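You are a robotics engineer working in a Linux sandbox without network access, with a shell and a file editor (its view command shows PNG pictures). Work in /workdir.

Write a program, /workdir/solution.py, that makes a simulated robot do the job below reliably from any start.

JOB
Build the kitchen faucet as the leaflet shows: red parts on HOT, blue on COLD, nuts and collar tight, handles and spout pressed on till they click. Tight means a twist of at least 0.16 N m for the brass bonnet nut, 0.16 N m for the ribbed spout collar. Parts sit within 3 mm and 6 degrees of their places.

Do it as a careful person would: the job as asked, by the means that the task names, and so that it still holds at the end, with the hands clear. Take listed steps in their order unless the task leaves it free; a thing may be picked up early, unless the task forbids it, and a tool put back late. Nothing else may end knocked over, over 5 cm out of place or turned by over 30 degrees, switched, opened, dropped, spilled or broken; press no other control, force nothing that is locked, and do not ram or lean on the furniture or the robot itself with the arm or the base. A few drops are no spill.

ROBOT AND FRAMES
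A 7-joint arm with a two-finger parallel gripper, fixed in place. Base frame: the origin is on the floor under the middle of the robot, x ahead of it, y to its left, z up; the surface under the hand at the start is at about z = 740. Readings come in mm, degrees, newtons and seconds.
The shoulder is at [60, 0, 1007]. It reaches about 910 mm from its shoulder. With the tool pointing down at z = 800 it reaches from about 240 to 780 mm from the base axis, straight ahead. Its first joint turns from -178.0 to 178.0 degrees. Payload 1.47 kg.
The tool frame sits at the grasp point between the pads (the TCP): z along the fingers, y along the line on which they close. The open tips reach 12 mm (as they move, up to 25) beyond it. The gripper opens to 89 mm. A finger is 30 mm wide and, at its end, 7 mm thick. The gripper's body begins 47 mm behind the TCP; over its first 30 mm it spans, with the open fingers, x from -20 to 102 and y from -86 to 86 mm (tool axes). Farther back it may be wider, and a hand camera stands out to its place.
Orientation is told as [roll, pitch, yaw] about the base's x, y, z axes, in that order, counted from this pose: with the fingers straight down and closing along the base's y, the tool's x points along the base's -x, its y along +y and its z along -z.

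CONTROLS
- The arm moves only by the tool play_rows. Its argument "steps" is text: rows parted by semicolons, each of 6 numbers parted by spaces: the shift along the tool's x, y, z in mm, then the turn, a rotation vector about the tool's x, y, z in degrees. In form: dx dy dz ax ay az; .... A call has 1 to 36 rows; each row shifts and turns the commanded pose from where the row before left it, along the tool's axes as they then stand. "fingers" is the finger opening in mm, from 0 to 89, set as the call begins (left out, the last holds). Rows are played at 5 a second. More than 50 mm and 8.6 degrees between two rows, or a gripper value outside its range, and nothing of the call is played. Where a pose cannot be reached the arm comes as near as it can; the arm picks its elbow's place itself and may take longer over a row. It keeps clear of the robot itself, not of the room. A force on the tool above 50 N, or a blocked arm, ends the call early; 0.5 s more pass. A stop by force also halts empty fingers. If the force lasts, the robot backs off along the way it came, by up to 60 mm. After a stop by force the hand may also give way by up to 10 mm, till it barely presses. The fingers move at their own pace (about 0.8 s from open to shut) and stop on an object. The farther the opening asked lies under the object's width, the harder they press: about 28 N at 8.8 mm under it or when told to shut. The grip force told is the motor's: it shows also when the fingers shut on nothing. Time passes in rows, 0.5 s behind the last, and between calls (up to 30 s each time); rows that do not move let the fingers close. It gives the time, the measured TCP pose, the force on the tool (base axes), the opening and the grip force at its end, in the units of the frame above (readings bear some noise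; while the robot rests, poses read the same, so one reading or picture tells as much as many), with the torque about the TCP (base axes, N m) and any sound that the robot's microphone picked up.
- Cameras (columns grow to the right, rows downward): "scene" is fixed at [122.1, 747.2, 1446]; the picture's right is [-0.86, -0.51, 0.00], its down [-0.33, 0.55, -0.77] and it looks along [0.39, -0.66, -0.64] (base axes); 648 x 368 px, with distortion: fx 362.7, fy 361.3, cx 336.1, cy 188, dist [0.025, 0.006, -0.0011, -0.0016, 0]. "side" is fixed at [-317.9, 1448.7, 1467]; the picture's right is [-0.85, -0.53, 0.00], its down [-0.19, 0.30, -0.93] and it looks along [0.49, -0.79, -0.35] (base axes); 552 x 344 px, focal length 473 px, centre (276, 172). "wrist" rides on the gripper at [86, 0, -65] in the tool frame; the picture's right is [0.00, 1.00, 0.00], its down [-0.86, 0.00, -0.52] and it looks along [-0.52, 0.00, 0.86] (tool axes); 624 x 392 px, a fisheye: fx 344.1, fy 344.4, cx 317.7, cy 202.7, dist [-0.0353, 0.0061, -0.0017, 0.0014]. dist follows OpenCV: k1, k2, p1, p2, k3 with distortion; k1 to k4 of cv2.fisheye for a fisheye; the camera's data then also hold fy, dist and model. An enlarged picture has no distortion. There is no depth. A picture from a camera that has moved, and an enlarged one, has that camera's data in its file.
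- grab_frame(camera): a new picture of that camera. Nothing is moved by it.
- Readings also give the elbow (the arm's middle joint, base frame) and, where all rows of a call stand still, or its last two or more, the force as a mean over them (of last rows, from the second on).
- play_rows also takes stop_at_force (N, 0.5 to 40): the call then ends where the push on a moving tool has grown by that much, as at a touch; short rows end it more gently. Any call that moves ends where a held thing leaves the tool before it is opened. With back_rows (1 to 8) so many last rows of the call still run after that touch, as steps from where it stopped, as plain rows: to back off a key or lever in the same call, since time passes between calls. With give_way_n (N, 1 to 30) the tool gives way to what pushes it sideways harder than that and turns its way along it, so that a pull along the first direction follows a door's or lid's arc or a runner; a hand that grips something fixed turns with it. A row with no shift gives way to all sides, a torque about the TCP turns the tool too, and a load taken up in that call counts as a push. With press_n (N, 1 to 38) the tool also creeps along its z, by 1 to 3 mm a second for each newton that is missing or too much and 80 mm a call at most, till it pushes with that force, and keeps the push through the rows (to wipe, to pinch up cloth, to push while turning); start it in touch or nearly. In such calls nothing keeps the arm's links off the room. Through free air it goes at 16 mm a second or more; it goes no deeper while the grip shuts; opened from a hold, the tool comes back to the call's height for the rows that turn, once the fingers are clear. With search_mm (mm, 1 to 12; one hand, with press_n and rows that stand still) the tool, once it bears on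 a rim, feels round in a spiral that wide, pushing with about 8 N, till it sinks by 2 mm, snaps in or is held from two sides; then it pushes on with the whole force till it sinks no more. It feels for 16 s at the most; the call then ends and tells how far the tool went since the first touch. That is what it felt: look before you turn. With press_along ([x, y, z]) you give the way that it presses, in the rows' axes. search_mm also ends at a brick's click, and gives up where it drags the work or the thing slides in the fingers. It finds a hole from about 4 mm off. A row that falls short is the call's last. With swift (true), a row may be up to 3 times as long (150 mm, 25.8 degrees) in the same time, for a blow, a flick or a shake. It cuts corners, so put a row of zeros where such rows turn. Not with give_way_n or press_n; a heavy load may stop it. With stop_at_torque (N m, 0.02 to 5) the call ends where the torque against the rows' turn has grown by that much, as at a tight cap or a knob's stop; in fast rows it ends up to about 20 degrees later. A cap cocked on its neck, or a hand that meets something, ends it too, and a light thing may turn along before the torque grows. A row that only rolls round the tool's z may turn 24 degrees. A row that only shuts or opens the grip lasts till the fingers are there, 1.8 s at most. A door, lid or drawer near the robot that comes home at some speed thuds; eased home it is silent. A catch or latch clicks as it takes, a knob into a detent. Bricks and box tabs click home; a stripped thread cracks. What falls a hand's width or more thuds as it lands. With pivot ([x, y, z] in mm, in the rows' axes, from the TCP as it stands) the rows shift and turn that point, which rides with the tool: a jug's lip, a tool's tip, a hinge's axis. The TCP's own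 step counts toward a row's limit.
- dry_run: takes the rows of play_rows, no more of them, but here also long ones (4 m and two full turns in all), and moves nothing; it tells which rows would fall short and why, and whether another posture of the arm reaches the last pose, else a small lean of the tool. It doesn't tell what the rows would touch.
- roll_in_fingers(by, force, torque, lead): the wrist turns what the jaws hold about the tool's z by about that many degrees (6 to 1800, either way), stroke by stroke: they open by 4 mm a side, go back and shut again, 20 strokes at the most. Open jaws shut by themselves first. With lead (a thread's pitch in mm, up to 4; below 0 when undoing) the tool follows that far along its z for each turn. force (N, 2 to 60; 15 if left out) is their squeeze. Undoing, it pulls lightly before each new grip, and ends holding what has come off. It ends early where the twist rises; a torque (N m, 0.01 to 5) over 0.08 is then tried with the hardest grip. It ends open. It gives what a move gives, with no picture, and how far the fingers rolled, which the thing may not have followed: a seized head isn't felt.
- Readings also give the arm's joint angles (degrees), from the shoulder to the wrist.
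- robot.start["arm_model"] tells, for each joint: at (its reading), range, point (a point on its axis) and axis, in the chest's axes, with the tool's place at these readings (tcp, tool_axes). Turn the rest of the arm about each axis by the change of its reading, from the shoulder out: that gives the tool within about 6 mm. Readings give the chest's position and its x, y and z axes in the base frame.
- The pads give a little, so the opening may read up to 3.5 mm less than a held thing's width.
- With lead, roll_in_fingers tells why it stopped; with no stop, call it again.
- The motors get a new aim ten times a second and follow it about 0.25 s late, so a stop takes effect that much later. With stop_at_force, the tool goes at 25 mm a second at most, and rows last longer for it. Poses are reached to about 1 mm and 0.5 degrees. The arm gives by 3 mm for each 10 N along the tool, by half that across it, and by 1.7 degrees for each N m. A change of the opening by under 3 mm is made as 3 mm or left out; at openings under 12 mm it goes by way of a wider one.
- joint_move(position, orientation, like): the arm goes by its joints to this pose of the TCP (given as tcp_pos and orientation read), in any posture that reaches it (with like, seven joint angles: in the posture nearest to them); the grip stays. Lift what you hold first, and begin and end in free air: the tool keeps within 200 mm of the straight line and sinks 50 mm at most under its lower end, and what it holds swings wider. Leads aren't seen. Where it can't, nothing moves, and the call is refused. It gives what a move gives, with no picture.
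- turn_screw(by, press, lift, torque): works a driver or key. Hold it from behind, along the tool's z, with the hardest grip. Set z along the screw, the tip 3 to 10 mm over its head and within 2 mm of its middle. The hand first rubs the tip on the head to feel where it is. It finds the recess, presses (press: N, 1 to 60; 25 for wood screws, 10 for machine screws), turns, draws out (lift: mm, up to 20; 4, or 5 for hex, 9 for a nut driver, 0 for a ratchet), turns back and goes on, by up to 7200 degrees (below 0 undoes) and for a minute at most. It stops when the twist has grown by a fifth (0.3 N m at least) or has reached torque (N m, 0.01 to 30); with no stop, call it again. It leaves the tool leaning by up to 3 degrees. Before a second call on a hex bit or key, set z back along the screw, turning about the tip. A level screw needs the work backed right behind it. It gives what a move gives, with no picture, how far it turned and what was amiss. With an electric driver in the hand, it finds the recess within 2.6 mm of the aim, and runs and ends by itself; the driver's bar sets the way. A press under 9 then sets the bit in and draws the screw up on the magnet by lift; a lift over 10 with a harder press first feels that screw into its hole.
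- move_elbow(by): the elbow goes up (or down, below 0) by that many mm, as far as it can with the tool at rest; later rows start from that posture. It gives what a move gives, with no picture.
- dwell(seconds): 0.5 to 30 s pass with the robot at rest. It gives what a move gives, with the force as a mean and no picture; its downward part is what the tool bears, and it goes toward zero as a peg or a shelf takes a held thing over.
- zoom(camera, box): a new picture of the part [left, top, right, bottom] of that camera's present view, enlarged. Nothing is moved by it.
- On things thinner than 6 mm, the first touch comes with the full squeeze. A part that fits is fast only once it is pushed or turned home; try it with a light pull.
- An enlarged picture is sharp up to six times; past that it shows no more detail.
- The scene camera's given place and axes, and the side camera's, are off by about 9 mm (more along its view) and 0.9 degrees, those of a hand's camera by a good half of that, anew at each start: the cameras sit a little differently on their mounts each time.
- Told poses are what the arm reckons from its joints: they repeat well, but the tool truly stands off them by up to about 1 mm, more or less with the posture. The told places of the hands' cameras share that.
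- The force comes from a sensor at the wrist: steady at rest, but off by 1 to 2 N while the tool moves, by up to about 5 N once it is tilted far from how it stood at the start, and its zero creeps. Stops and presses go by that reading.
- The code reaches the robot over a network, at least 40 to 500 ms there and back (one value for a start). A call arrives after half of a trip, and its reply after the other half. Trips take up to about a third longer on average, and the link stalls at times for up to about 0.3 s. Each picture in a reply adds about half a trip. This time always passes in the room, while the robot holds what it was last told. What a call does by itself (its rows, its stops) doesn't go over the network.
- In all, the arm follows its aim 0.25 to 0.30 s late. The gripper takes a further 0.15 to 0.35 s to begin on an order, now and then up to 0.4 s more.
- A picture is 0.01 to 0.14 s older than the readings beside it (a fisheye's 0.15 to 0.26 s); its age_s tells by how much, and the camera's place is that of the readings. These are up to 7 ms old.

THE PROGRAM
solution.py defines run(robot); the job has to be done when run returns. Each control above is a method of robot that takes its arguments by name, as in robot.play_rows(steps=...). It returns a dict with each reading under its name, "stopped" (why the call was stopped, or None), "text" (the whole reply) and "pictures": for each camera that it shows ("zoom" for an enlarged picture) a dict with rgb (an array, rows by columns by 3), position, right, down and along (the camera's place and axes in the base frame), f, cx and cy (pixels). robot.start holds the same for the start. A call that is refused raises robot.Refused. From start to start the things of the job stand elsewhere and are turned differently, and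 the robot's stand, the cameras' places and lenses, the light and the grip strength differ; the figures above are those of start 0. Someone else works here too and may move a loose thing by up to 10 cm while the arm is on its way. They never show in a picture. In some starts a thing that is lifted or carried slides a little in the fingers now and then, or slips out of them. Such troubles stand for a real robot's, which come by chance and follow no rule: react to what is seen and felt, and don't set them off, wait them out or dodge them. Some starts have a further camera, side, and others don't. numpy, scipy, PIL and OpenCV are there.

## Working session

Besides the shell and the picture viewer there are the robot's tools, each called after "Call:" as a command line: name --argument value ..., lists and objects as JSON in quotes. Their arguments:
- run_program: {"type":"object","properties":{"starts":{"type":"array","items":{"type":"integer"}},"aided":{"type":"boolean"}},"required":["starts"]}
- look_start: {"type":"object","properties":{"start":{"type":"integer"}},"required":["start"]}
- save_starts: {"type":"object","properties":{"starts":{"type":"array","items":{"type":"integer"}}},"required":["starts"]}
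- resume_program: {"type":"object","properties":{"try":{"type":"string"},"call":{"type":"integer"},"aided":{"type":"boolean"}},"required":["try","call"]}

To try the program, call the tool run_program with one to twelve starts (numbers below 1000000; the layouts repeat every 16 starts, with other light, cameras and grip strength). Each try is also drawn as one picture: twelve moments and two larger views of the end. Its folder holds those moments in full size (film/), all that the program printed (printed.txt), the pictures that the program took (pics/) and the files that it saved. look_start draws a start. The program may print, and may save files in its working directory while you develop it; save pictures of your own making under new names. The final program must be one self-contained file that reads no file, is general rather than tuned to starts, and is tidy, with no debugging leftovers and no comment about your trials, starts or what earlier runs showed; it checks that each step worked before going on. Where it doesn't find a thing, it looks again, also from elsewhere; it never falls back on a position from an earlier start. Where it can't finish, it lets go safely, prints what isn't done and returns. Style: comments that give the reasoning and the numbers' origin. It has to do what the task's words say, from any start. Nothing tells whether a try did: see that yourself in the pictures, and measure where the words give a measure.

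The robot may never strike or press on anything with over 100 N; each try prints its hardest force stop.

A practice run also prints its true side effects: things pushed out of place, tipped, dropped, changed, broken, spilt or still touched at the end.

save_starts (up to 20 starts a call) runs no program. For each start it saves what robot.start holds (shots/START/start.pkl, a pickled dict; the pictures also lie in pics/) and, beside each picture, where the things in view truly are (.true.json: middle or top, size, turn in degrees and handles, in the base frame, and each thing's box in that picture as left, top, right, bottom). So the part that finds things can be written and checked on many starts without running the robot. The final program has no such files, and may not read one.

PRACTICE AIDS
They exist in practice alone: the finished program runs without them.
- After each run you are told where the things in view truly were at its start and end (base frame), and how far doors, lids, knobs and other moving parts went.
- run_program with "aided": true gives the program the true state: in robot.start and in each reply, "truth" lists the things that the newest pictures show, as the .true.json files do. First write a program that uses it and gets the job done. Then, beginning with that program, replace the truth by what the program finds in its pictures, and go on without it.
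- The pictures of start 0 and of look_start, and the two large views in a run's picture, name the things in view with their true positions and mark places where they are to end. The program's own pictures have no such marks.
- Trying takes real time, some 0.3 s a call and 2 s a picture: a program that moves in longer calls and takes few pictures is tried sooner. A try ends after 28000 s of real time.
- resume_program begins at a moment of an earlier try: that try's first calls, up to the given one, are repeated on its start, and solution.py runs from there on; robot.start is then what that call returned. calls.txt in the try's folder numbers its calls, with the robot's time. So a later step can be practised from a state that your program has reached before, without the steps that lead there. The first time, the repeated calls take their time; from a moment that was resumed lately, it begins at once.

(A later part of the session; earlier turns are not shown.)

```bash
cd /workdir && cat dev/src/10_head.py dev/src/50_motion.py
```

```text
"""Builds the kitchen faucet as its leaflet shows.

Order: deck plate, cartridges, nuts and collar, bell covers, spout and handles.
Every thing is found in the wrist camera's pictures by fitting its known edges.
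Every move is checked against a model of the hand, the arm and the things found.
Units are mm, degrees, N and N m. A pose is a 4 x 4 matrix in the base frame.
"""
import collections
import contextlib
import functools
import itertools
import math
import re

import cv2
import numpy as np
from scipy.optimize import least_squares
from scipy.spatial.transform import Rotation

UP = np.array([0.0, 0.0, 1.0])
FINGERS_DOWN = np.diag([1.0, -1.0, -1.0])   # tool axes with the camera on the +x side
TOLD_ZERO = np.diag([-1.0, 1.0, -1.0])      # tool axes at the told orientation [0, 0, 0]
NOMINAL_BENCH = 740.0                       # from the task; measured once the deck is found


class Trouble(Exception):
    """A step did not work out; the caller may try it again."""


class Unreachable(Trouble):
    """No safe pose or way was found, or the arm fell short of it."""


class Missing(Trouble):
    """A thing was looked for everywhere, in vain."""


# ---------------------------------------------------------------- geometry

def turn(axis, degrees):
    return Rotation.from_euler(axis, degrees, degrees=True).as_matrix()


def pose(place=(0, 0, 0), axes=None):
    result = np.eye(4)
    result[:3, 3] = place
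    if axes is not None:
        result[:3, :3] = axes
    return result


def upright(x, y, z, yaw=0.0):
    return pose((x, y, z), turn('z', yaw))


def nudge(step):
    """The pose of a shift and a rotation vector."""
    return pose(step[:3], Rotation.from_rotvec(step[3:], degrees=True).as_matrix())


def shifted(frame, by):
    return pose(frame[:3, 3] + by, frame[:3, :3])


def inverse(frame):
    return pose(-frame[:3, :3].T @ frame[:3, 3], frame[:3, :3].T)


def carry(frame, points):
    return np.asarray(points, float) @ frame[:3, :3].T + frame[:3, 3]


def length(vectors):
    return np.linalg.norm(vectors, axis=-1)


def unit(vectors):
    return vectors / (length(vectors)[..., None] + 1e-12)


def wrap(degrees, period=360.0):
    return (degrees + period / 2) % period - period / 2


def bearing(vector):
    return math.degrees(math.atan2(vector[1], vector[0]))


def yaw_of(frame):
    return bearing(frame[:3, 0])


def lean_of(frame):
    return math.degrees(math.acos(np.clip(frame[2, 2], -1, 1)))


def apart(a, b):
    """Distance and angle between two poses."""
    angle = Rotation.from_matrix(a[:3, :3].T @ b[:3, :3]).magnitude()
    return length(a[:3, 3] - b[:3, 3]), math.degrees(angle)


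def tool_axes(heading, pitch=0.0):
    """The camera's side faces `heading`; pitch swings the fingers toward that side."""
    return turn('z', heading) @ FINGERS_DOWN @ turn('y', pitch)


def spread(reach, step):
    """Values from -reach to reach, through 0."""
    count = int(round(reach / step))
    return np.arange(-count, count + 1) * float(step)


# ---------------------------------------------------------------- moving

LIGHT_TOUCH = 5.0       # N; safely over the 2 N by which the force is off while the tool moves
HIGH_UP = 1170.0        # z of the TCP; the tips are then 140 mm over the leaflet, the tallest thing
OUT_OF_REACH = 'out of reach'


class Arm:
    """Plans and plays moves that keep the hand, the arm and what it holds off the known things."""

    def __init__(self, robot, obstacles):
        self.robot, self.obstacles = robot, obstacles
        self.reading = robot.start
        self.kinematics = Kinematics(robot.start)
        self.mount = np.zeros(6)
        self.lens_shift = np.zeros(2)       # of whole pictures against enlarged ones, in pixels
        self.lens = robot.start['pictures']['wrist']
        self.start = self.pose
        self.load = None        # (thing, its pose in the tool frame)
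        self.asked_gap = self.gap
        self.clicks = 0
        self.stopped = None     # why the last call ended early

    @property
    def pose(self):
        return pose(self.reading['tcp_pos'], turn('xyz', self.reading['orientation']) @ TOLD_ZERO)

    @property
    def gap(self):
        return self.reading['finger_gap']

    @property
    def force(self):
        return np.array(self.reading['ft_force'])

    @property
    def twist(self):
        return self.reading['moment'][2]

    def call(self, control, **arguments):
        try:
            self.reading = getattr(self.robot, control)(**arguments)
        except self.robot.Refused as refusal:
            raise Unreachable(f'{control} was refused: {refusal}') from refusal
        text = self.reading['text']
        self.clicks += bool(re.search(r'^heard:.*(snap|click)', text, re.MULTILINE))
        self.stopped = self.reading['stopped'] or (OUT_OF_REACH if OUT_OF_REACH in text else None)
        if self.load and self.gap < self.asked_gap + 2:     # the fingers have shut on nothing
            thing, hold = self.load
            self.load, thing.frame, thing.last_seen = None, None, (self.pose @ hold)[:3, 3]
            raise Trouble(f'the {thing} slipped out of the fingers')

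    # Poses are interpolated round the shoulder, and the heading is counted from the line of
    # reach. So a move neither cuts through the robot nor winds the last joint past its end.

    def polar(self, frame):
        out = frame[:3, 3] - self.kinematics.shoulder
        heading, pitch, roll = Rotation.from_matrix(frame[:3, :3] @ FINGERS_DOWN).as_euler('ZYX', degrees=True)
        return np.array([length(out[:2]), bearing(out), frame[2, 3], wrap(heading - bearing(out)), -pitch, roll])

    def from_polar(self, values):
        reach, azimuth, z, heading, pitch, roll = np.atleast_2d(values).T
        frames = np.tile(np.eye(4), (len(z), 1, 1))
        frames[:, :3, :3] = turn('ZYX', np.c_[azimuth + heading, -pitch, roll]) @ FINGERS_DOWN
        frames[:, :2, 3] = self.kinematics.shoulder[:2] + (reach * [np.cos(np.radians(azimuth)), np.sin(np.radians(azimuth))]).T
        frames[:, 2, 3] = z
        return frames

    def course(self, stops, step, angle):
        """Poses along some stops (polar), at most `step` mm and `angle` degrees apart."""
        values = []
        for a, b in zip(stops, stops[1:]):
            change = b - a
            way = length([change[0], math.radians(change[1]) * max(a[0], b[0]), change[2]])
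            swing = length([change[1] + change[3], change[4], change[5]])
            values += list(np.linspace(a, b, math.ceil(max(way / step, swing / angle, 1e-9)) + 1)[1:])
        return self.from_polar(values)

    def room(self, frames, gap, solids, load=None, joints=None):
        """The least distance to the solids at each pose; of the forearm too if its joints are given."""
        frames, balls = np.asarray(frames), hand_balls(gap)
        if load is not None:
            balls = np.vstack([balls, np.pad(carry(load[1], load[0].shape.skin), ((0, 0), (0, 1)))])
        points = balls[:, :3] @ frames[:, :3, :3].transpose(0, 2, 1) + frames[:, None, :3, 3]
        radii = balls[:, 3]
        if joints is not None:
            wrist, elbow, flange = joints[:, 5], joints[:, 3], frames[:, :3, 3] - 215 * frames[:, :3, 2]
            links = [wrist + share * (elbow - wrist) for share in np.linspace(0, 1, 8)] + [(wrist + flange) / 2]
            points, radii = np.concatenate([points, np.stack(links, 1)], 1), np.r_[radii, np.full(len(links), 62.0)]
        gaps = [solids.distance(some.reshape(-1, 3)).reshape(len(some), -1)
                for some in np.array_split(points, math.ceil(len(points) / 6))]
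        return (np.vstack(gaps) - radii).min(1)

    def clearance(self, frames, gap, solids, load=None):
        """As room(), but -inf where the arm does not reach."""
        _, reached, joints = self.kinematics.solve(frames)
        result = np.full(len(frames), -np.inf)
        if reached.any():
            result[reached] = self.room(np.asarray(frames)[reached], gap, solids, load, joints[reached])
        return result

    def strain(self, frame):
        """A cost for poses that fold the arm up tightly or wind its last joint far round."""
        out = (frame[:3, 3] - self.kinematics.shoulder)[:2]
        wrist = out - WRIST_LENGTH * frame[:2, 2]
        return 0.2 * max(0, 280 - wrist @ unit(out)) + 0.3 * max(0, abs(self.polar(frame)[3]) - 120)

    def routes(self, a, b):
        """Ways from a to b (polar), the simple and low ones first."""
        yield [a, b]
        lowest = min(a[2], b[2])
        for reach, height in sorted(itertools.product((900, 620, 520, 420), range(860, 1130, 40)),
                                    key=lambda item: item[1] - 0.3 * min(item[0], 700)):
            if height > lowest:
                over_a, over_b = (np.r_[min(p[0], reach), p[1], max(p[2], height), p[3:]] for p in (a, b))
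                yield [a, over_a, over_b, b]
                yield [a, np.r_[a[:2], over_a[2:]], over_a, over_b, np.r_[b[:2], over_b[2:]], b]
                if max(abs(a[4]), abs(b[4])) > 25:      # a hand that leans far is set upright for the turn
                    yield [a, over_a, np.r_[over_a[:4], 0, 0], np.r_[over_b[:4], 0, 0], over_b, b]
        dice = np.random.default_rng(0)
        for _ in range(150):
            vias = [p + dice.uniform((-200, -12, 0, -30, -20, 0), (60, 12, 260, 30, 20, 0)) for p in (a, b)]
            yield [a] + vias + [b]

    def route(self, goal, gap, anyhow=False):
        """The first way that keeps 25 mm of room, less only near ends that have less themselves.

        anyhow: whether or not the usual posture reaches it.
        """
        solids, start = self.obstacles(), self.pose
        at_ends = self.room([start, goal], gap, solids, self.load, self.kinematics.solve([start, goal])[2])
        for stops in self.routes(self.polar(start), self.polar(goal)):
            frames = self.course(stops, 15, 6)
            needed = np.minimum.reduce([np.full(len(frames), 25.0)] + [
                room - 2 + 0.1 * length(frames[:, :3, 3] - end[:3, 3]) for room, end in zip(at_ends, (start, goal))])
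            if (self.room(frames[::4], gap, solids, self.load) >= needed[::4]).all():
                # The start itself may lie within the margin that plans keep from the joints' ends.
                away = (length(frames[:, :3, 3] - start[:3, 3]) > 50) & (not anyhow)
                rooms = self.clearance(frames, gap, solids, self.load)
                if not away.all():
                    rooms[~away] = self.room(frames[~away], gap, solids, self.load)
                if (rooms >= needed - 4).all():
                    return stops
        raise Unreachable('no free way')

    def play(self, frames, **options):
        """Plays poses as rows. Returns why it was stopped, if it was."""
        for first in range(0, len(frames), 36):
            rows, last = [], self.pose if first == 0 else frames[first - 1]
            for frame in frames[first:first + 36]:
                step = inverse(last) @ frame
                rows.append(np.r_[step[:3, 3], Rotation.from_matrix(step[:3, :3]).as_rotvec(degrees=True)])
                last = frame
            self.call('play_rows', steps='; '.join(' '.join(f'{v:.3f}' for v in row) for row in rows), **options)
            if self.stopped:
                break
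        return self.stopped

    def straight(self, goal, step=20.0, **options):
        start = self.pose
        way, angle = apart(start, goal)
        swing = Rotation.from_matrix(start[:3, :3].T @ goal[:3, :3]).as_rotvec()
        shares = np.linspace(0, 1, math.ceil(max(way / step, angle / 5, 1)) + 1)[1:]
        return self.play([pose(start[:3, 3] + share * (goal - start)[:3, 3],
                               start[:3, :3] @ Rotation.from_rotvec(share * swing).as_matrix())
                          for share in shares], **options)

    def settle(self, goal, points=((0, 0, 0),), within=0.3):
        """Nudges the tool till some points that ride with it are at their places, seen from above.

        The joints stick, so a pose is first reached only to about 1 mm, but it is read to 0.1 mm.
        """
        for _ in range(10):
            now = self.pose
            offs = carry(goal, points) - carry(now, points)
            off = offs.mean(0)
            askew = apart(now, goal)[1] > 0.7 or length((offs - off)[:, :2]).max() > within
            if length(off * (1, 1, 0.4)) < within and not askew:
                return
            if self.straight(goal if askew else shifted(now, 0.8 * off), stop_at_force=LIGHT_TOUCH):
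                return

    def roll(self, degrees, step=22.0, **options):
        """Turns about the fingers' axis, clockwise as the hand sees it. Returns why it was stopped, if it was."""
        rows = max(1, math.ceil(abs(degrees) / step))
        self.call('play_rows', steps='; '.join([f'0 0 0 0 0 {degrees / rows:.2f}'] * rows), **options)
        return self.stopped

    def fingers(self, gap):
        self.asked_gap = float(gap)
        self.call('play_rows', steps='; '.join(['0 0 0 0 0 0'] * 3), fingers=self.asked_gap)

    def push(self, line, force, floor, enough=lambda: False):
        """Pushes straight down, along the plumb line of a pose, with up to `force`; then eases off.

        It ends early with the TCP at the height `floor`, or when enough() says so. Returns the
        lowest pose. The arm gives by about 0.6 mm for each newton and also drifts outward under
        load, which jams a close fit. So it goes in short steps, each back toward the line and
        away from any side load.
        """
        tare, line = self.force, line.copy()
        self.straight(shifted(line, (floor - line[2, 3]) * UP), step=5, stop_at_force=3)
        start, asked = self.pose, np.zeros(3)
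        for _ in range(70):
            now, load = self.pose, self.force - tare
            trace_push(self, line, load)
            if load[2] > force - 1 or now[2, 3] < floor + 0.5 or enough():
                break
            side = load * (1, 1, 0) * (length(load[:2]) > 1)
            line = shifted(line, 0.04 * side)
            step = 0.9 * (line - now)[:3, 3] + 0.25 * side
            step[2] = -np.clip((force - load[2]) / 2, 0.7, 2.5)
            asked += step
            if self.play([shifted(now, step)]):     # after a stop, the aim is where the tool is
                start, asked = self.pose, np.zeros(3)
        lowest = self.pose
        # A seventh of the aim's lead is taken up by the joints' friction.
        self.straight(shifted(lowest, 0.86 * ((lowest - start)[:3, 3] - asked)), step=6)
        return lowest

    def travel(self, goal, gap=None):
        """Goes to a pose by a free way, setting the fingers as it starts."""
        for attempt in range(3):
            arrived = self.follow(self.route(goal, max(self.gap, gap or 0)), gap)
            if arrived and (attempt or self.load or not self.wound_up()):
                if np.any(np.array(apart(self.pose, goal)) > (3, 1.5)):
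                    self.straight(goal)
                return
            self.unwind(goal)
        raise Unreachable('the arm fell short')

    def follow(self, stops, gap=None):
        """Plays a route leg by leg. Returns whether the arm reached its end."""
        options = {} if gap is None else {'fingers': float(gap)}
        for leg in zip(stops, stops[1:]):
            if np.abs(leg[1] - leg[0]).max() > 0.1 or leg[1] is stops[-1]:
                stopped = self.play(self.course(leg, 35, 8), **options)
                if stopped not in (None, OUT_OF_REACH):
                    raise Trouble(f'the move was stopped: {stopped}')
                self.raise_elbow()
                if stopped:
                    return False
        return True

    def withdraw(self, rise):
        """Backs the hand away from what it has let go, upward or along itself, whichever has more room."""
        start, solids = self.pose, self.obstacles()
        ways = [UP, unit(UP - start[:3, 2]), -start[:3, 2]]
        ends = [[shifted(start, share * rise * way) for share in (0.1, 0.2, 0.4, 0.7, 1)] for way in ways]
        rooms = [min(4, self.clearance(frames, self.gap, solids).min()) for frames in ends]
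        if self.straight(ends[int(np.argmax(rooms))][-1], stop_at_force=10):
            raise Trouble('the hand is caught')

    def raise_elbow(self):
        """The arm lets its elbow drift aside and down; the plans count on it being on top."""
        off = self.kinematics.solve([self.pose])[2][0, 3] - self.reading['elbow']
        trace_posture(self, self.kinematics.solve([self.pose])[0][0], off)
        if length(off) > 50 and off[2] > 3:
            self.call('move_elbow', by=float(off[2] + 8))

    def wound_up(self):
        """With the upper arm upright, joints 1 and 3 lie in line and may wind up against each other."""
        angles = self.reading['joint angles']
        return abs(angles[2]) > 75 or angles[5] < 0

    def unwind(self, goal):
        """Goes high up to where the upper arm stands upright. From there the joints unwind with little swing.

        The unwinding ends a little farther out, where the postures differ.
        """
        reaches = np.arange(380, 560, 5)
        leans = self.kinematics.solve(self.from_polar([(reach, 0, HIGH_UP, 0, 0, 0) for reach in reaches]))[0][:, 1]
        reach = reaches[np.abs(leans).argmin()]
        here, there = ((place[1], HIGH_UP, np.clip(place[3], -140, 140), 0, 0) for place in map(self.polar, (self.pose, goal)))
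        with contextlib.suppress(Unreachable):      # with a joint at its end, the arm may not get that far
            self.follow(self.route(self.from_polar([reach, *here])[0], self.gap, anyhow=True))
        trace('unwind', np.round(self.reading['joint angles']), self.reading['clock'])
        for angles in self.joint_route(self.kinematics.solve(self.from_polar([reach + 30, *there]))[0][0]):
            self.take_posture(angles)

    def joint_route(self, end):
        """Postures that lead to `end` with 50 mm of room, or as much as there is at the start."""
        start, solids, dice = np.array(self.reading['joint angles']), self.obstacles(), np.random.default_rng(0)
        for attempt in range(400):
            via = np.clip(dice.uniform(np.minimum(start, end) - 20, np.maximum(start, end) + 20), *(self.kinematics.limits + (5, -5)).T)
            stops = [start, via, end] if attempt else [start, end]
            postures = np.vstack([np.linspace(a, b, 25) for a, b in zip(stops, stops[1:])])
            rotations, places, joints, _ = self.kinematics.forward(np.radians(postures))
            rooms = self.room([pose(*both) for both in zip(places, rotations)], self.gap, solids, self.load, joints)
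            # The hand is also kept well away from the robot's own shoulder.
            if rooms.min() > min(50, rooms[0] - 3) and length(places - self.kinematics.shoulder).min() > 280:
                return stops[1:]
        raise Unreachable('the arm cannot unwind')

    def take_posture(self, angles):
        """Turns all joints evenly to these angles. A move that swings the tool far aside is refused, so it is halved."""
        start = np.array(self.reading['joint angles'])
        rotations, places = self.kinematics.forward(np.radians([angles]))[:2]
        told = Rotation.from_matrix(rotations[0] @ TOLD_ZERO).as_euler('xyz', degrees=True)
        try:
            self.call('joint_move', position=places[0].tolist(), orientation=told.tolist(), like=angles.tolist())
        except Unreachable:
            if np.abs(angles - start).max() < 30:
                raise
            self.take_posture((start + angles) / 2)
            if np.abs(angles - self.reading['joint angles']).max() > 0.75 * np.abs(angles - start).max():
                raise
            self.take_posture(angles)

    def look(self, points=None):
        """A wrist picture; enlarged round some points if they are given."""
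        self.call('dwell', seconds=0.5)         # a picture is up to 0.26 s old
        if points is None:
            picture = self.robot.grab_frame(camera='wrist')['pictures']['wrist']
        else:
            whole = self.expected_view()
            pixels = whole.project(np.reshape(points, (-1, 3)))
            middle = np.clip((pixels.min(0) + pixels.max(0)) / 2, 52, whole.size - 52)
            half = max(52, np.ptp(pixels, axis=0).max() / 2 + 4)        # 52: six times, the sharpest
            box = np.r_[np.maximum(middle - half, 0), np.minimum(middle + half, whole.size)]
            picture = self.robot.zoom(camera='wrist', box=[int(v) for v in box])['pictures']['zoom']
        return View(picture, self.pose, self.gap, self.mount, self.lens_shift)

    def expected_view(self):
        """The camera as it stands now, for working out where things will show."""
        view = View(self.lens, self.start, self.gap, self.mount)
        view.told = self.pose @ inverse(self.start) @ view.told
        view.set_mount(self.mount)
        return view

    def viewpoints(self, target, distances, cost, blocks=(), gap=89.0):
        """The free and reachable poses that see the target, by rising cost(heading, pitch, way to the eye)."""
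        azimuth, options = bearing(target - self.kinematics.shoulder), []
        for heading, pitch, aim, distance in itertools.product(spread(150, 30), range(-15, 61, 15), (0, -15), distances):
            axes = tool_axes(azimuth + heading, pitch)
            back = -axes @ turn('y', -CAMERA_PITCH - aim)[:, 2]
            eye = target + distance * back
            frame = pose(eye - axes @ CAMERA_PLACE, axes)
            price = cost(heading, pitch, back) + 0.2 * abs(aim) + 0.1 * abs(distance - distances[0]) + self.strain(frame)
            options.append((price, eye, frame))
        options.sort(key=lambda option: option[0])
        solids, screens = self.obstacles(), Solids(blocks) if len(blocks) else None
        for first in range(0, len(options), 40):
            batch = options[first:first + 40]
            for (_, eye, frame), room in zip(batch, self.clearance([option[2] for option in batch], gap, solids)):
                if room > 20 and not (screens and screens.hide(target + lattice((-15, 15), (-15, 15)), eye).any()):
                    yield frame


def seen_from(way):
    """Cost of a viewpoint: its angle from the wanted way to the eye, and a little for a turned wrist."""
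    return lambda heading, pitch, back: math.degrees(math.acos(min(1, back @ way))) + 0.08 * abs(heading)
```

```bash
cd /workdir && cat dev/src/60_bench.py dev/src/70_grips.py
```

```text
# ---------------------------------------------------------------- knowing the bench

LOOSE_KINDS = ('plate', 'cartridge', 'nut', 'collar', 'bell', 'handle')


class Bench:
    """What stands where, and the looking that finds it out."""

    def __init__(self, robot):
        self.arm = Arm(robot, self.solids)
        self.things = []
        self.level = NOMINAL_BENCH
        self.deck = self.hot_side = None
        self.holder = Thing('holder')
        self.mapped = False

    def blocks(self, without=()):
        held = self.arm.load and self.arm.load[0]
        blocks = [] if self.deck is None else placed(self.deck.frame, NEXT_WORKPLACE)
        return blocks + [b for thing in self.things for b in thing.blocks if thing is not held and thing not in without]

    def solids(self, without=()):
        # Until the tall things are mapped, all is taken to be as tall as the leaflet. After
        # that the bench is set 6 mm low, so that tips meant to be near it do not count as a hit.
        top = self.level + (-6 if self.mapped else SHAPES['leaflet'].height)
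        return Solids(self.blocks(without) + [MAST, block((0, 0, top - 500), (3000, 3000, 500))])

    def go_to_see(self, target, distances, cost, blocks=()):
        """Moves the camera to where it sees a point; False if there is no such place."""
        for frame in itertools.islice(self.arm.viewpoints(target, distances, cost, blocks), 3):
            with contextlib.suppress(Unreachable):
                self.arm.travel(frame, 89)
                return True
        return False

    def look_at(self, thing, frame, margin):
        """An enlarged picture of a thing; of the long plate only the part near the hand."""
        points = carry(frame, thing.shape.skin)
        near = length((points - self.arm.pose[:3, 3])[:, :2]) < 95
        if thing.kind == 'plate' and near.mean() > 0.4 and self.arm.pose[2, 3] < frame[2, 3] + 150:
            points = points[near]
        return self.arm.look(points + lattice((-margin, margin), (-margin, margin))[:, None])

    def find_deck(self):
        """Sweeps round the robot from high up until the deck shows."""
        arm = self.arm
        here = arm.polar(arm.pose)[1]
        arm.straight(pose(arm.from_polar([400, here, 1130, 0, 0, 0])[0, :3, 3], arm.pose[:3, :3]))
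        arm.take_posture(arm.kinematics.solve(arm.from_polar([400, here, 1130, 0, 22, 0]))[0][0])
        for reach, pitch, first in ((400, 22, 0), (430, 36, 20), (340, 5, 0)):
            for azimuth in first + np.array([0, 40, -40, 80, -80]):
                arm.travel(arm.from_polar([reach, azimuth, 1130, 0, pitch, 0])[0], 89)
                score, frame, side = spot_deck(arm.look())
                if score > 0.35 and self.calibrate(frame):
                    self.hot_side = side
                    return
        raise Missing('the deck was not found')

    def calibrate(self, frame):
        """Fits the deck's pose and the camera's mount together, from views turned and tilted against each other."""
        arm, shape, views, whole = self.arm, SHAPES['deck'], [], []
        mount, leeway = np.zeros(6), (20, 20, 20, 0, 0, 5)
        for wanted_heading, wanted_pitch in ((0, 30), (0, 0), (60, 45), (120, 15), (0, 60), (-60, 15), (-120, 0)):
            target = carry(frame, (-20, 0, 15))
            if not self.go_to_see(target, (300, 350, 400), lambda heading, pitch, back:
                                  0.5 * abs(heading - wanted_heading) + abs(pitch - wanted_pitch)):
                continue
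            view = arm.look(carry(frame, lattice((-75, 30), (-140, 140), (0, 35))))
            views.append(view)
            # Each view is first matched by itself, since the mount's error may shift it by 15 mm.
            own, _ = search(shape, [view], turned(frame, spread(2, 1)),
                            lattice(spread(16, 2), spread(16, 2), spread(12, 4)), grain=2.5)
            own, _ = fit(shape, [view], own, (5, 5, 8, 1, 1, 2), reaches=(2.5, 1.5, 1))
            if agreement(shape, [view], own, lattice())[0] < 0.35:
                views.pop()
                if not views:
                    return False
                continue
            view.matched = view.project(carry(own, shape.points))
            frame, mount = join_views(views, frame, mount)
            arm.mount = mount
            if len(views) % 2:
                whole.append(arm.look())
        if len(views) >= 4:
            frame, arm.mount = fit(shape, views, frame, leeway, reaches=(1.2, 0.8), mount=mount)
        if len(views) < 4 or agreement(shape, views, frame, lattice())[0] < 0.4:
            arm.mount = np.zeros(6)
            return False
        shifts = []
        for view in whole:
            view.set_mount(arm.mount)
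            own = match(Thing('deck'), frame, [view], (), 5)
            shifts.append(view.project(own[:3, 3]) - view.project(frame[:3, 3]))
        arm.lens_shift = np.median(shifts, 0)
        trace('lens', np.array(shifts).ravel())
        self.deck = Thing('deck', frame)
        self.things = [self.deck]
        self.level = frame[2, 3] - DECK_HEIGHT
        return True

    def calibrate_closely(self):
        """Refits the deck and the mount from just over the pipes.

        From afar, a fifth of a degree in the arm's reckoning already puts them over 1 mm off.
        Seen with the hand turned different ways, a pipe is found relative to the fingers' axis.
        """
        arm, frame, shape, views = self.arm, self.deck.frame, self.deck.shape, []
        for side, heading, pitch, height in ((1, -120, 0, 45), (1, 0, 0, 35), (1, 120, 0, 45), (0, 90, 0, 90), (0, 0, 30, 40),
                                             (0, 0, -25, 50), (-1, 120, 0, 45), (-1, 0, 0, 35), (-1, -120, 0, 45)):
            top = carry(frame, (0, side * VALVE_SPACING, MIDDLE_TOP))
            axes = tool_axes(bearing(top - arm.kinematics.shoulder) + heading, pitch)
            goal = pose(top - height * axes[:, 2], axes)
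            if arm.clearance([goal], 89, self.solids())[0] > 6:
                arm.travel(goal, 89)
                views.append(arm.look(carry(frame, lattice((-60, 20), side * VALVE_SPACING + np.array((-25, 25)), (0, 35)))))
        blocks = self.blocks([self.deck])
        better, _ = search(shape, views, [frame], lattice(spread(4, 0.5), spread(4, 0.5)), blocks)
        # The deck's height is kept: from straight above, it cannot be told from the camera's.
        better, mount = fit(shape, views, better, (3, 3, 0, 0, 0, 1), blocks, (1.5, 0.9, 0.6, 0.4), mount=arm.mount)
        trace('close calibration', len(views), (better - frame)[:3, 3], mount - arm.mount, mount, agreement(shape, views, better, lattice(), blocks, 0.4))
        if len(views) < 4 or agreement(shape, views, better, lattice(), blocks)[0] < 0.3:
            return
        arm.mount = mount
        for thing in self.things:       # all was seen from afar, with much the same error
            if thing.frame is not None:
                thing.frame = better @ inverse(frame) @ thing.frame

    def tour(self, stations, distances=(390, 440, 500, 560)):
        """Whole pictures of some spots (x, y), each from a given lean and side; all in the deck's frame."""
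        views = []
        for x, y, lean, side in stations:
            target = carry(self.deck.frame, (x, y, -DECK_HEIGHT))
            way = self.deck.frame[:3, :3] @ turn('z', side) @ turn('y', lean) @ UP
            if self.go_to_see(target, distances, seen_from(way)):
                views.append(self.arm.look())
        return views

    def survey(self, parts):
        """Maps the fixtures, then the loose parts."""
        leaflet, holder, spout = Thing('leaflet'), self.holder, next(p for p in parts if p.kind == 'spout')
        self.things += [leaflet, holder] + parts
        views = []
        for stations in TOURS:
            views += self.tour(stations)
            self.identify([thing for thing in (leaflet, holder) if thing.frame is None], views)
            if holder.frame is not None and spout.frame is None:
                self.find_spout(spout, views)
            self.mapped = all(thing.frame is not None for thing in (leaflet, holder, spout))
            self.identify([part for part in parts if part.frame is None and part is not spout], views)
            if not self.lost():
                return
        raise Missing('not found: ' + ', '.join(map(str, self.lost())))

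    def lost(self):
        return [thing for thing in self.things if thing.frame is None]

    def loose(self):
        """The parts that stand on the bench at known places."""
        held = self.arm.load and self.arm.load[0]
        return [thing for thing in self.things if thing.kind in LOOSE_KINDS and thing.frame is not None
                and not thing.mounted and thing is not held]

    def lose(self, thing):
        thing.frame, thing.last_seen, thing.mounted = None, thing.middle, False

    def take_stock(self, views, things):
        """Strikes off the map those things whose places the pictures show empty."""
        for thing in things:
            blocks = self.blocks([thing])
            clear = [view for view in views if length(view.eye - thing.middle) < 450 and
                     len(view.edges(thing.shape, thing.frame, blocks)[0]) > 0.6 * len(thing.shape.points)]
            if clear and not thing.fallen and merit(thing, match(thing, thing.frame, clear, blocks, 3), clear, blocks) < 0.7:
                trace('gone', thing)
                self.lose(thing)

    def seek(self):
        """Looks for the things that were moved or dropped: round where they were last, then all over."""
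        views = []
        for stations, distances in self.search_plan():
            views += self.tour(stations, distances)
            self.take_stock(views, self.loose())
            for thing in self.lost():
                if thing.kind == 'spout':
                    self.find_spout(thing, views)
            self.identify([thing for thing in self.lost() if thing.kind != 'spout'], views, anyhow=True)
            if not self.lost():
                return
        raise Missing('not found: ' + ', '.join(map(str, self.lost())))

    def search_plan(self):
        places = [carry(inverse(self.deck.frame), thing.last_seen)[:2] for thing in self.lost()]
        for x, y in places:
            yield ((x, y, 0, 0), (x, y, 35, 180)), (300, 350, 400, 460)
            yield ((x, y, 30, 90), (x, y, 30, 270)), (300, 350, 400, 460)
        for stations in TOURS:
            yield stations, (390, 440, 500, 560)

    def chart(self, views):
        return Chart(shifted(self.deck.frame, -DECK_HEIGHT * UP), 360, 540, views, self.blocks())

    def identify(self, wanted, views, anyhow=False):
        """Gives each wanted thing the best match in the pictures that no other thing explains.

        Where no match is good enough, the likely ones get a close look.
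        anyhow: the things may have fallen over, which only a close look can tell.
        """
        if not views:
            return
        chart, blocks, matches = self.chart(views), self.blocks(), []
        for thing in {str(thing): thing for thing in wanted}.values():
            toppled = anyhow and thing.kind in FALLEN
            for rank, frame in enumerate(self.candidates(thing, chart, toppled)):
                if toppled or not self.taken(thing, frame):
                    frame = match(thing, frame, views, blocks, 40 if thing.kind == 'leaflet' else 4)
                    score = merit(thing, frame, views, blocks)
                    if toppled:
                        score = min(0.8 + 0.05 * (score - rank) if thing.colour else score, 0.99)
                    matches.append((score, str(thing), frame))
            if toppled and not thing.colour:
                matches += [(0.98 - length(frame[:2, 3] - thing.last_seen[:2]) / 1000, str(thing), frame)
                            for frame in self.unexplained(chart)]
        for score, name, frame in sorted(matches, key=lambda item: -item[0]):
            thing = next((thing for thing in wanted if str(thing) == name and thing.frame is None), None)
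            if thing is None or score < 0.6 or self.gap_to(frame) < 0:
                continue
            if score < 1 and thing.kind in LOOSE_KINDS:
                frame, score = self.check_closely(thing, frame, anyhow and thing.kind in FALLEN)
            if score > 1 and not self.taken(thing, frame, 8 if anyhow else 2):     # a falling part may push another aside
                thing.frame = frame

    def gap_to(self, frame):
        """From a place on the bench to the nearest known thing."""
        return Solids(self.blocks()).distance(carry(frame, [8 * UP]))[0]

    def unexplained(self, chart):
        """Rough frames of what stands out on the bench and is not on the map."""
        ends = np.array([BENCH_FRONT, BENCH_END]) + 10
        return [frame for frame in chart.by_contrast()
                if self.gap_to(frame) > 12 and ((inverse(self.deck.frame) @ frame)[:2, 3] > ends).all()]

    def check_closely(self, thing, frame, toppled):
        """Matches a thing in enlarged pictures. Returns its pose and the match's merit.

        From above, the two ends of a part on its side look alike. So one that may have toppled is seen from two sides.
        """
        blocks, reach, views = self.blocks(), 16 if toppled or thing.colour else 6, []
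        middle = carry(frame, thing.shape.middle)
        sides = bearing(self.arm.kinematics.shoulder - middle) + np.array([45, -45])
        for way in [turn('z', side) @ turn('y', 35) @ UP for side in sides] if toppled else [UP]:
            if self.go_to_see(middle, (300, 350, 400, 460), seen_from(way), blocks):
                views.append(self.look_at(thing, frame, 2 * reach))
        if not views:
            return frame, 0.0
        frame, score = self.match_loose(thing, frame, views, reach, toppled)
        trace('checked', thing, views[-1].number, frame[:2, 3], round(lean_of(frame)), round(score, 2))
        return frame, score

    def match_loose(self, thing, frame, views, reach, toppled):
        """A loose thing's pose near a rough one, standing or else toppled, and the match's merit."""
        blocks, lying = self.blocks([thing]), rest_of(frame) == LYING
        place = upright(*carry(frame, thing.shape.middle)[:2], self.level, bearing(frame[:3, 2]) if lying else 0)
        frames = [match(thing, frame if rest_of(frame) == STANDING else place, views, blocks, reach)]
        if toppled:
            frames += match_fallen(thing, place, views, blocks, reach, spread(24, 6) if lying else range(0, 360, 6))
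        scores = [agreement(thing.shape, views, frame, lattice(), blocks, 0.5)[0] for frame in frames]
        trace('   rests', np.array(scores))
        if toppled and thing.shape.mouth:       # either way up it shows much the same edges, but for the rim of its bore
            scores[-1] *= 0.75 + 0.5 * agreement(thing.shape.mouth, views, frames[-1], lattice(), blocks, 0.5)[0]
        frame = frames[int(np.argmax(scores)) if toppled and max(scores) > LEAST_TOPPLED[thing.kind] else 0]
        return frame, merit(thing, frame, views, blocks)

    def candidates(self, thing, chart, toppled):
        if thing.colour:        # its paint is about 34 mm up when it stands, and 14 when it lies
            return chart.by_colour(thing.colour, 24 if toppled else 34, 5)
        if thing.kind == 'leaflet':     # it faces the worker, as the deck's labels do
            behind = inverse(self.deck.frame)
            return [frame for frame in chart.by_edges(thing.shape, 30, spread(40, 1.25)) if (behind @ frame)[0, 3] > 0][:8]
        if thing.kind == 'holder':      # it is screwed to the bench, square to the deck
            return chart.by_edges(thing.shape, 4, (0, 90, 180, 270))
        return chart.by_edges(thing.shape, 5)

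    def taken(self, thing, frame, depth=2.0):
        """Whether a known thing is in that place, or would be cut into so deep."""
        gaps = Solids(self.blocks([thing])).distance(carry(frame, np.vstack([thing.shape.middle, thing.shape.skin])))
        return gaps[0] < 0 or gaps.min() < -depth

    def find_spout(self, spout, views):
        """It stands in the holder's hole, free to swivel, and leans toward its mouth."""
        blocks = self.blocks([self.holder])
        frames = [frame @ pose(axes=turn('y', 2)) for frame in turned(self.holder.frame, np.arange(0, 360, 2))]
        frame, _ = search(spout.shape, views, frames, lattice(), blocks, 2.5)
        frame, _ = fit(spout.shape, views, frame, (0.5, 0.5, 0, 0.3, 0.3, 4), blocks, (3, 2, 1))
        if merit(spout, frame, views, blocks) > 1:
            spout.frame = frame


def join_views(views, frame, mount):
    """The deck's pose and the mount that best explain where each view shows the deck."""
    points = SHAPES['deck'].points

    def misses(values):
        now = carry(frame @ upright(*values[:4]), points[::8])
        for view in views:
            view.set_mount(values[4:])
        return np.concatenate([values[4:] / MOUNT_LEEWAY] + [(view.project(now) - view.matched[::8]).ravel() for view in views])

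    values = least_squares(misses, np.r_[np.zeros(4), mount], loss='soft_l1', f_scale=2).x
    misses(values)
    return frame @ upright(*values[:4]), values[4:]


# Stations for Bench.tour. The first tour looks down all round the deck and under its front
# edge; the others are for what that one missed, from other places and sides.
TOURS = (((-140, 280, 0, 0), (-80, 0, 30, 180), (-140, -280, 0, 0), (130, -330, 0, 0), (130, 0, 0, 0), (130, 300, 0, 0)),
         ((0, 250, 30, 120), (-80, 100, 40, 150), (-80, -100, 40, 210), (0, -220, 30, 240), (100, -100, 20, 270), (100, 100, 20, 90)),
         ((250, 420, 15, 180), (-220, 420, 0, 0), (-230, 0, 0, 0), (-220, -420, 0, 0), (250, -420, 15, 180), (0, 0, 55, 180)))


# ---------------------------------------------------------------- choosing a grip

class Grip:
    """One way to take a thing. hold: the tool's pose in the thing's frame."""

    def __init__(self, cost, width, point, heading, pitch, aside=0.0, spare=14.0, depth=None):
        """point: where the pads' lowest corner is to be; aside: how far off their middle the thing is held.

        With a depth, the point instead lies between the pads, that far behind their tips.
        """
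        self.pitch, self.width, self.opening = pitch, width, width + spare
        # Fingers straight down slip least; a narrow opening or the pad's edge leave less room for error.
        self.cost = cost + abs(wrap(pitch, 180)) + 2 * abs(aside) + 2 * max(0, 14 - spare)
        sine, axes = math.sin(math.radians(pitch)), tool_axes(heading, pitch)
        if depth is None:
            # A tilted pad meets the thing near its low corner, so that as much of it as can be bears.
            across, depth = -10.5 * math.sin(math.radians(2 * pitch)), 0
            point = point + (15 * abs(sine) + across * sine) * UP + aside * turn('z', heading)[:, 0]
        else:
            across = -aside
        self.hold = pose(point - axes @ (across, 0, tip_reach(width) - depth), axes)
        self.way = self.reach = None        # the way out to free air, and its length
        self.rough = False                  # the thing may swivel or tumble as the fingers shut


PITCHES = (0, 10, -10, 20, -20, 30, -30, 40, -40, 50, 60)
ALL_ROUND = range(0, 360, 15)
BETWEEN_KNOBS, ALONG_KNOBS = np.arange(45, 360, 90), np.arange(0, 360, 90)      # of a handle


def family(cost, width, point, headings, asides=(0,), pitches=PITCHES, spares=(14, 8), depth=None):
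    return [Grip(cost, width, point, *rest, depth) for rest in itertools.product(headings, pitches, asides, spares)]


def on_gooseneck(x):
    return np.array([x, 0, SPOUT_STEM + math.sqrt(x * (2 * SPOUT_BEND - x))])


@functools.cache
def righting_grips(kind, rest):
    """For a fallen part. The hand leans one way to take it and the other way to set it down.

    That turns it by a quarter turn, so a part that is upside down is first laid on its side.
    Near the bench the hand can lean by 70 degrees with its camera on top, and by 40 the other way.
    """
    slants = np.array([30, -30, 40, -40, 50, -50, 60, -60, 70, -70, 89, -89])
    if kind == 'cartridge':
        return [grip for z in (24, 27) for grip in family(z, 20, z * UP, (0, 180), (-10, 10), slants[2:], depth=6)]
    if kind == 'handle' and rest == LYING:
        return [grip for depth in (14, 10) for width, headings in ((45, BETWEEN_KNOBS), (58, ALONG_KNOBS))
                for grip in family(-3 * depth, width, HANDLE_HUB, headings, pitches=slants, depth=depth)]
    # The nut lies on a flat, so it is taken by its corners. Only the pads' corners reach it, or the handle's foot.
    width, z, asides, depth, headings = {'nut': (39, 7.5, (10,), 4, np.arange(30, 360, 60)),
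                                         'handle': (24, 8, (10,), 6, BETWEEN_KNOBS),
                                         'collar': (38, 15, (0, 5), 7, range(0, 360, 30)),
                                         'bell': (50, 14, (-5, 0, 5), 7, range(0, 360, 30))}[kind]
    slants, straight, deep = (np.array([-30, 55, 60, 70]), 89, 13) if rest == LYING else (np.array([150, 235, 240, 250]), 180, 5.5)
    return (family(0, width, z * UP, headings, asides, slants, (14,), depth)
            + family(90, width, z * UP, headings, (0,), (straight,), (14,), deep))


def rough_grips(thing, level):
    """The last resort for a part that has fallen into a corner: across all of it, from whichever side has room."""
    under, grips = pose((*thing.middle[:2], level)), []
    body = carry(inverse(under) @ thing.frame, thing.shape.skin)
    for heading in ALL_ROUND:
        along, across, _ = (body @ turn('z', heading)).T
        width, middle = np.ptp(across), (across.min() + across.max()) / 2
        # The tips reach farther as they shut, and must still clear the bench then.
        point = turn('z', heading) @ (0, middle, 1.5 + tip_reach(0) - tip_reach(width))
        grips += family(400 + width, width, point, (heading,), spread(20 if np.ptp(along) > 56 else 10, 10), PITCHES + (70,), (8,))
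    for grip in grips:
        grip.hold, grip.rough = inverse(thing.frame) @ under @ grip.hold, True
    return grips


@functools.cache
def grips_for(kind):
    """Deep grips cost least, since a thing may slide down between the pads by 15 mm and more."""
    if kind == 'plate':
        return [grip for x in spread(30, 15) for grip in family(0.5 * abs(x), 56, (x, 0, 1.5), (0, 180), pitches=PITCHES[:5])]
    if kind == 'spout':
        # Best by its bend, over its centre of mass at x = 36: held by the stem, it swings far round if it slips.
        return (family(0, 18, on_gooseneck(36), (0, 180), pitches=PITCHES[:7], spares=(24,), depth=26)
                + family(15, 18, on_gooseneck(24), (0, 180), pitches=PITCHES[:7], spares=(24,), depth=26)
                + family(70, 18, (4, 0, SPOUT_STEM), (0, 180), pitches=PITCHES[:7], spares=(24,))
                + family(40, 18, (0, 0, 100), ALL_ROUND, (7,), (45, 60, 75), (24,)))
    if kind == 'cartridge':     # by its neck; all below that goes into the pipe
        return family(0, 16, (0, 0, 29), ALL_ROUND, spread(10, 5))
    if kind == 'nut':           # by its flats, or less well a little askew
        flats = np.arange(0, 360, 60)
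        return (family(0, 34, (0, 0, 1.5), flats, spread(10, 5))
                + family(30, 35.5, (0, 0, 1.5), np.r_[flats - 12, flats + 12], spread(10, 5), spares=(11,)))
    if kind == 'handle':        # with two knobs on the two edges of each pad, else by the ends of two knobs
        between, along = BETWEEN_KNOBS, ALONG_KNOBS
        return (family(0, 45, HANDLE_HUB, between, pitches=PITCHES[:5], depth=17)
                + family(20, 45, HANDLE_HUB, between, pitches=PITCHES[:1], depth=7)
                + family(20, 45, HANDLE_HUB, between, pitches=PITCHES[1:3], depth=10)
                + family(20, 58, HANDLE_HUB, along, spread(5, 5), depth=15)
                + family(45, 58, HANDLE_HUB, along, spread(5, 5), depth=7)
                + family(45, 58, HANDLE_HUB, np.r_[along - 12, along + 12], spread(5, 5), depth=15)
                + family(70, 58, HANDLE_HUB, np.r_[along - 12, along + 12], spread(5, 5), PITCHES[:5], depth=7)
                + family(100, 58, HANDLE_HUB, np.r_[along - 12, along, along + 12], spread(10, 5), PITCHES[:3], depth=4.5))
    width = {'collar': 38, 'bell': 50}[kind]
    return (family(0, width, (0, 0, 2.5), ALL_ROUND, spread(10, 5))
            + family(30, width, (0, 0, 16), ALL_ROUND, spread(10, 5), spares=(8,)))


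def grips_on_pipe(kind):
    """For turning and pushing a handle or the spout: from straight above, over its axis.

    The spout is taken so deep that the palm is 4 mm over its bend. The pads slide at about
    25 N, and then the palm pushes on.
    """
    if kind == 'spout':
        return family(0, 18, (4, 0, SPOUT_STEM - 18), (0, 180), pitches=(0,), spares=(24,))
    return [grip for grip in grips_for(kind) if grip.cost == 0]


def hook_for(heading, pitch):
    """The shut fingers, leaning, with their low corner 7 mm deep in the plate's middle hole.

    At that depth the corner is about 16 by 14 mm across, in a hole of 29 mm.
    """
    hook, axes = Grip(0, 0, (0, 0, 0), heading, pitch, spare=0), tool_axes(heading, pitch)
    middle = 7 / math.tan(math.radians(2 * pitch))      # of that section, from the corner
    hook.hold = pose(5 * UP - middle * turn('z', heading)[:, 0] - axes @ (-15, 0, tip_reach(0)), axes)
    return hook
```

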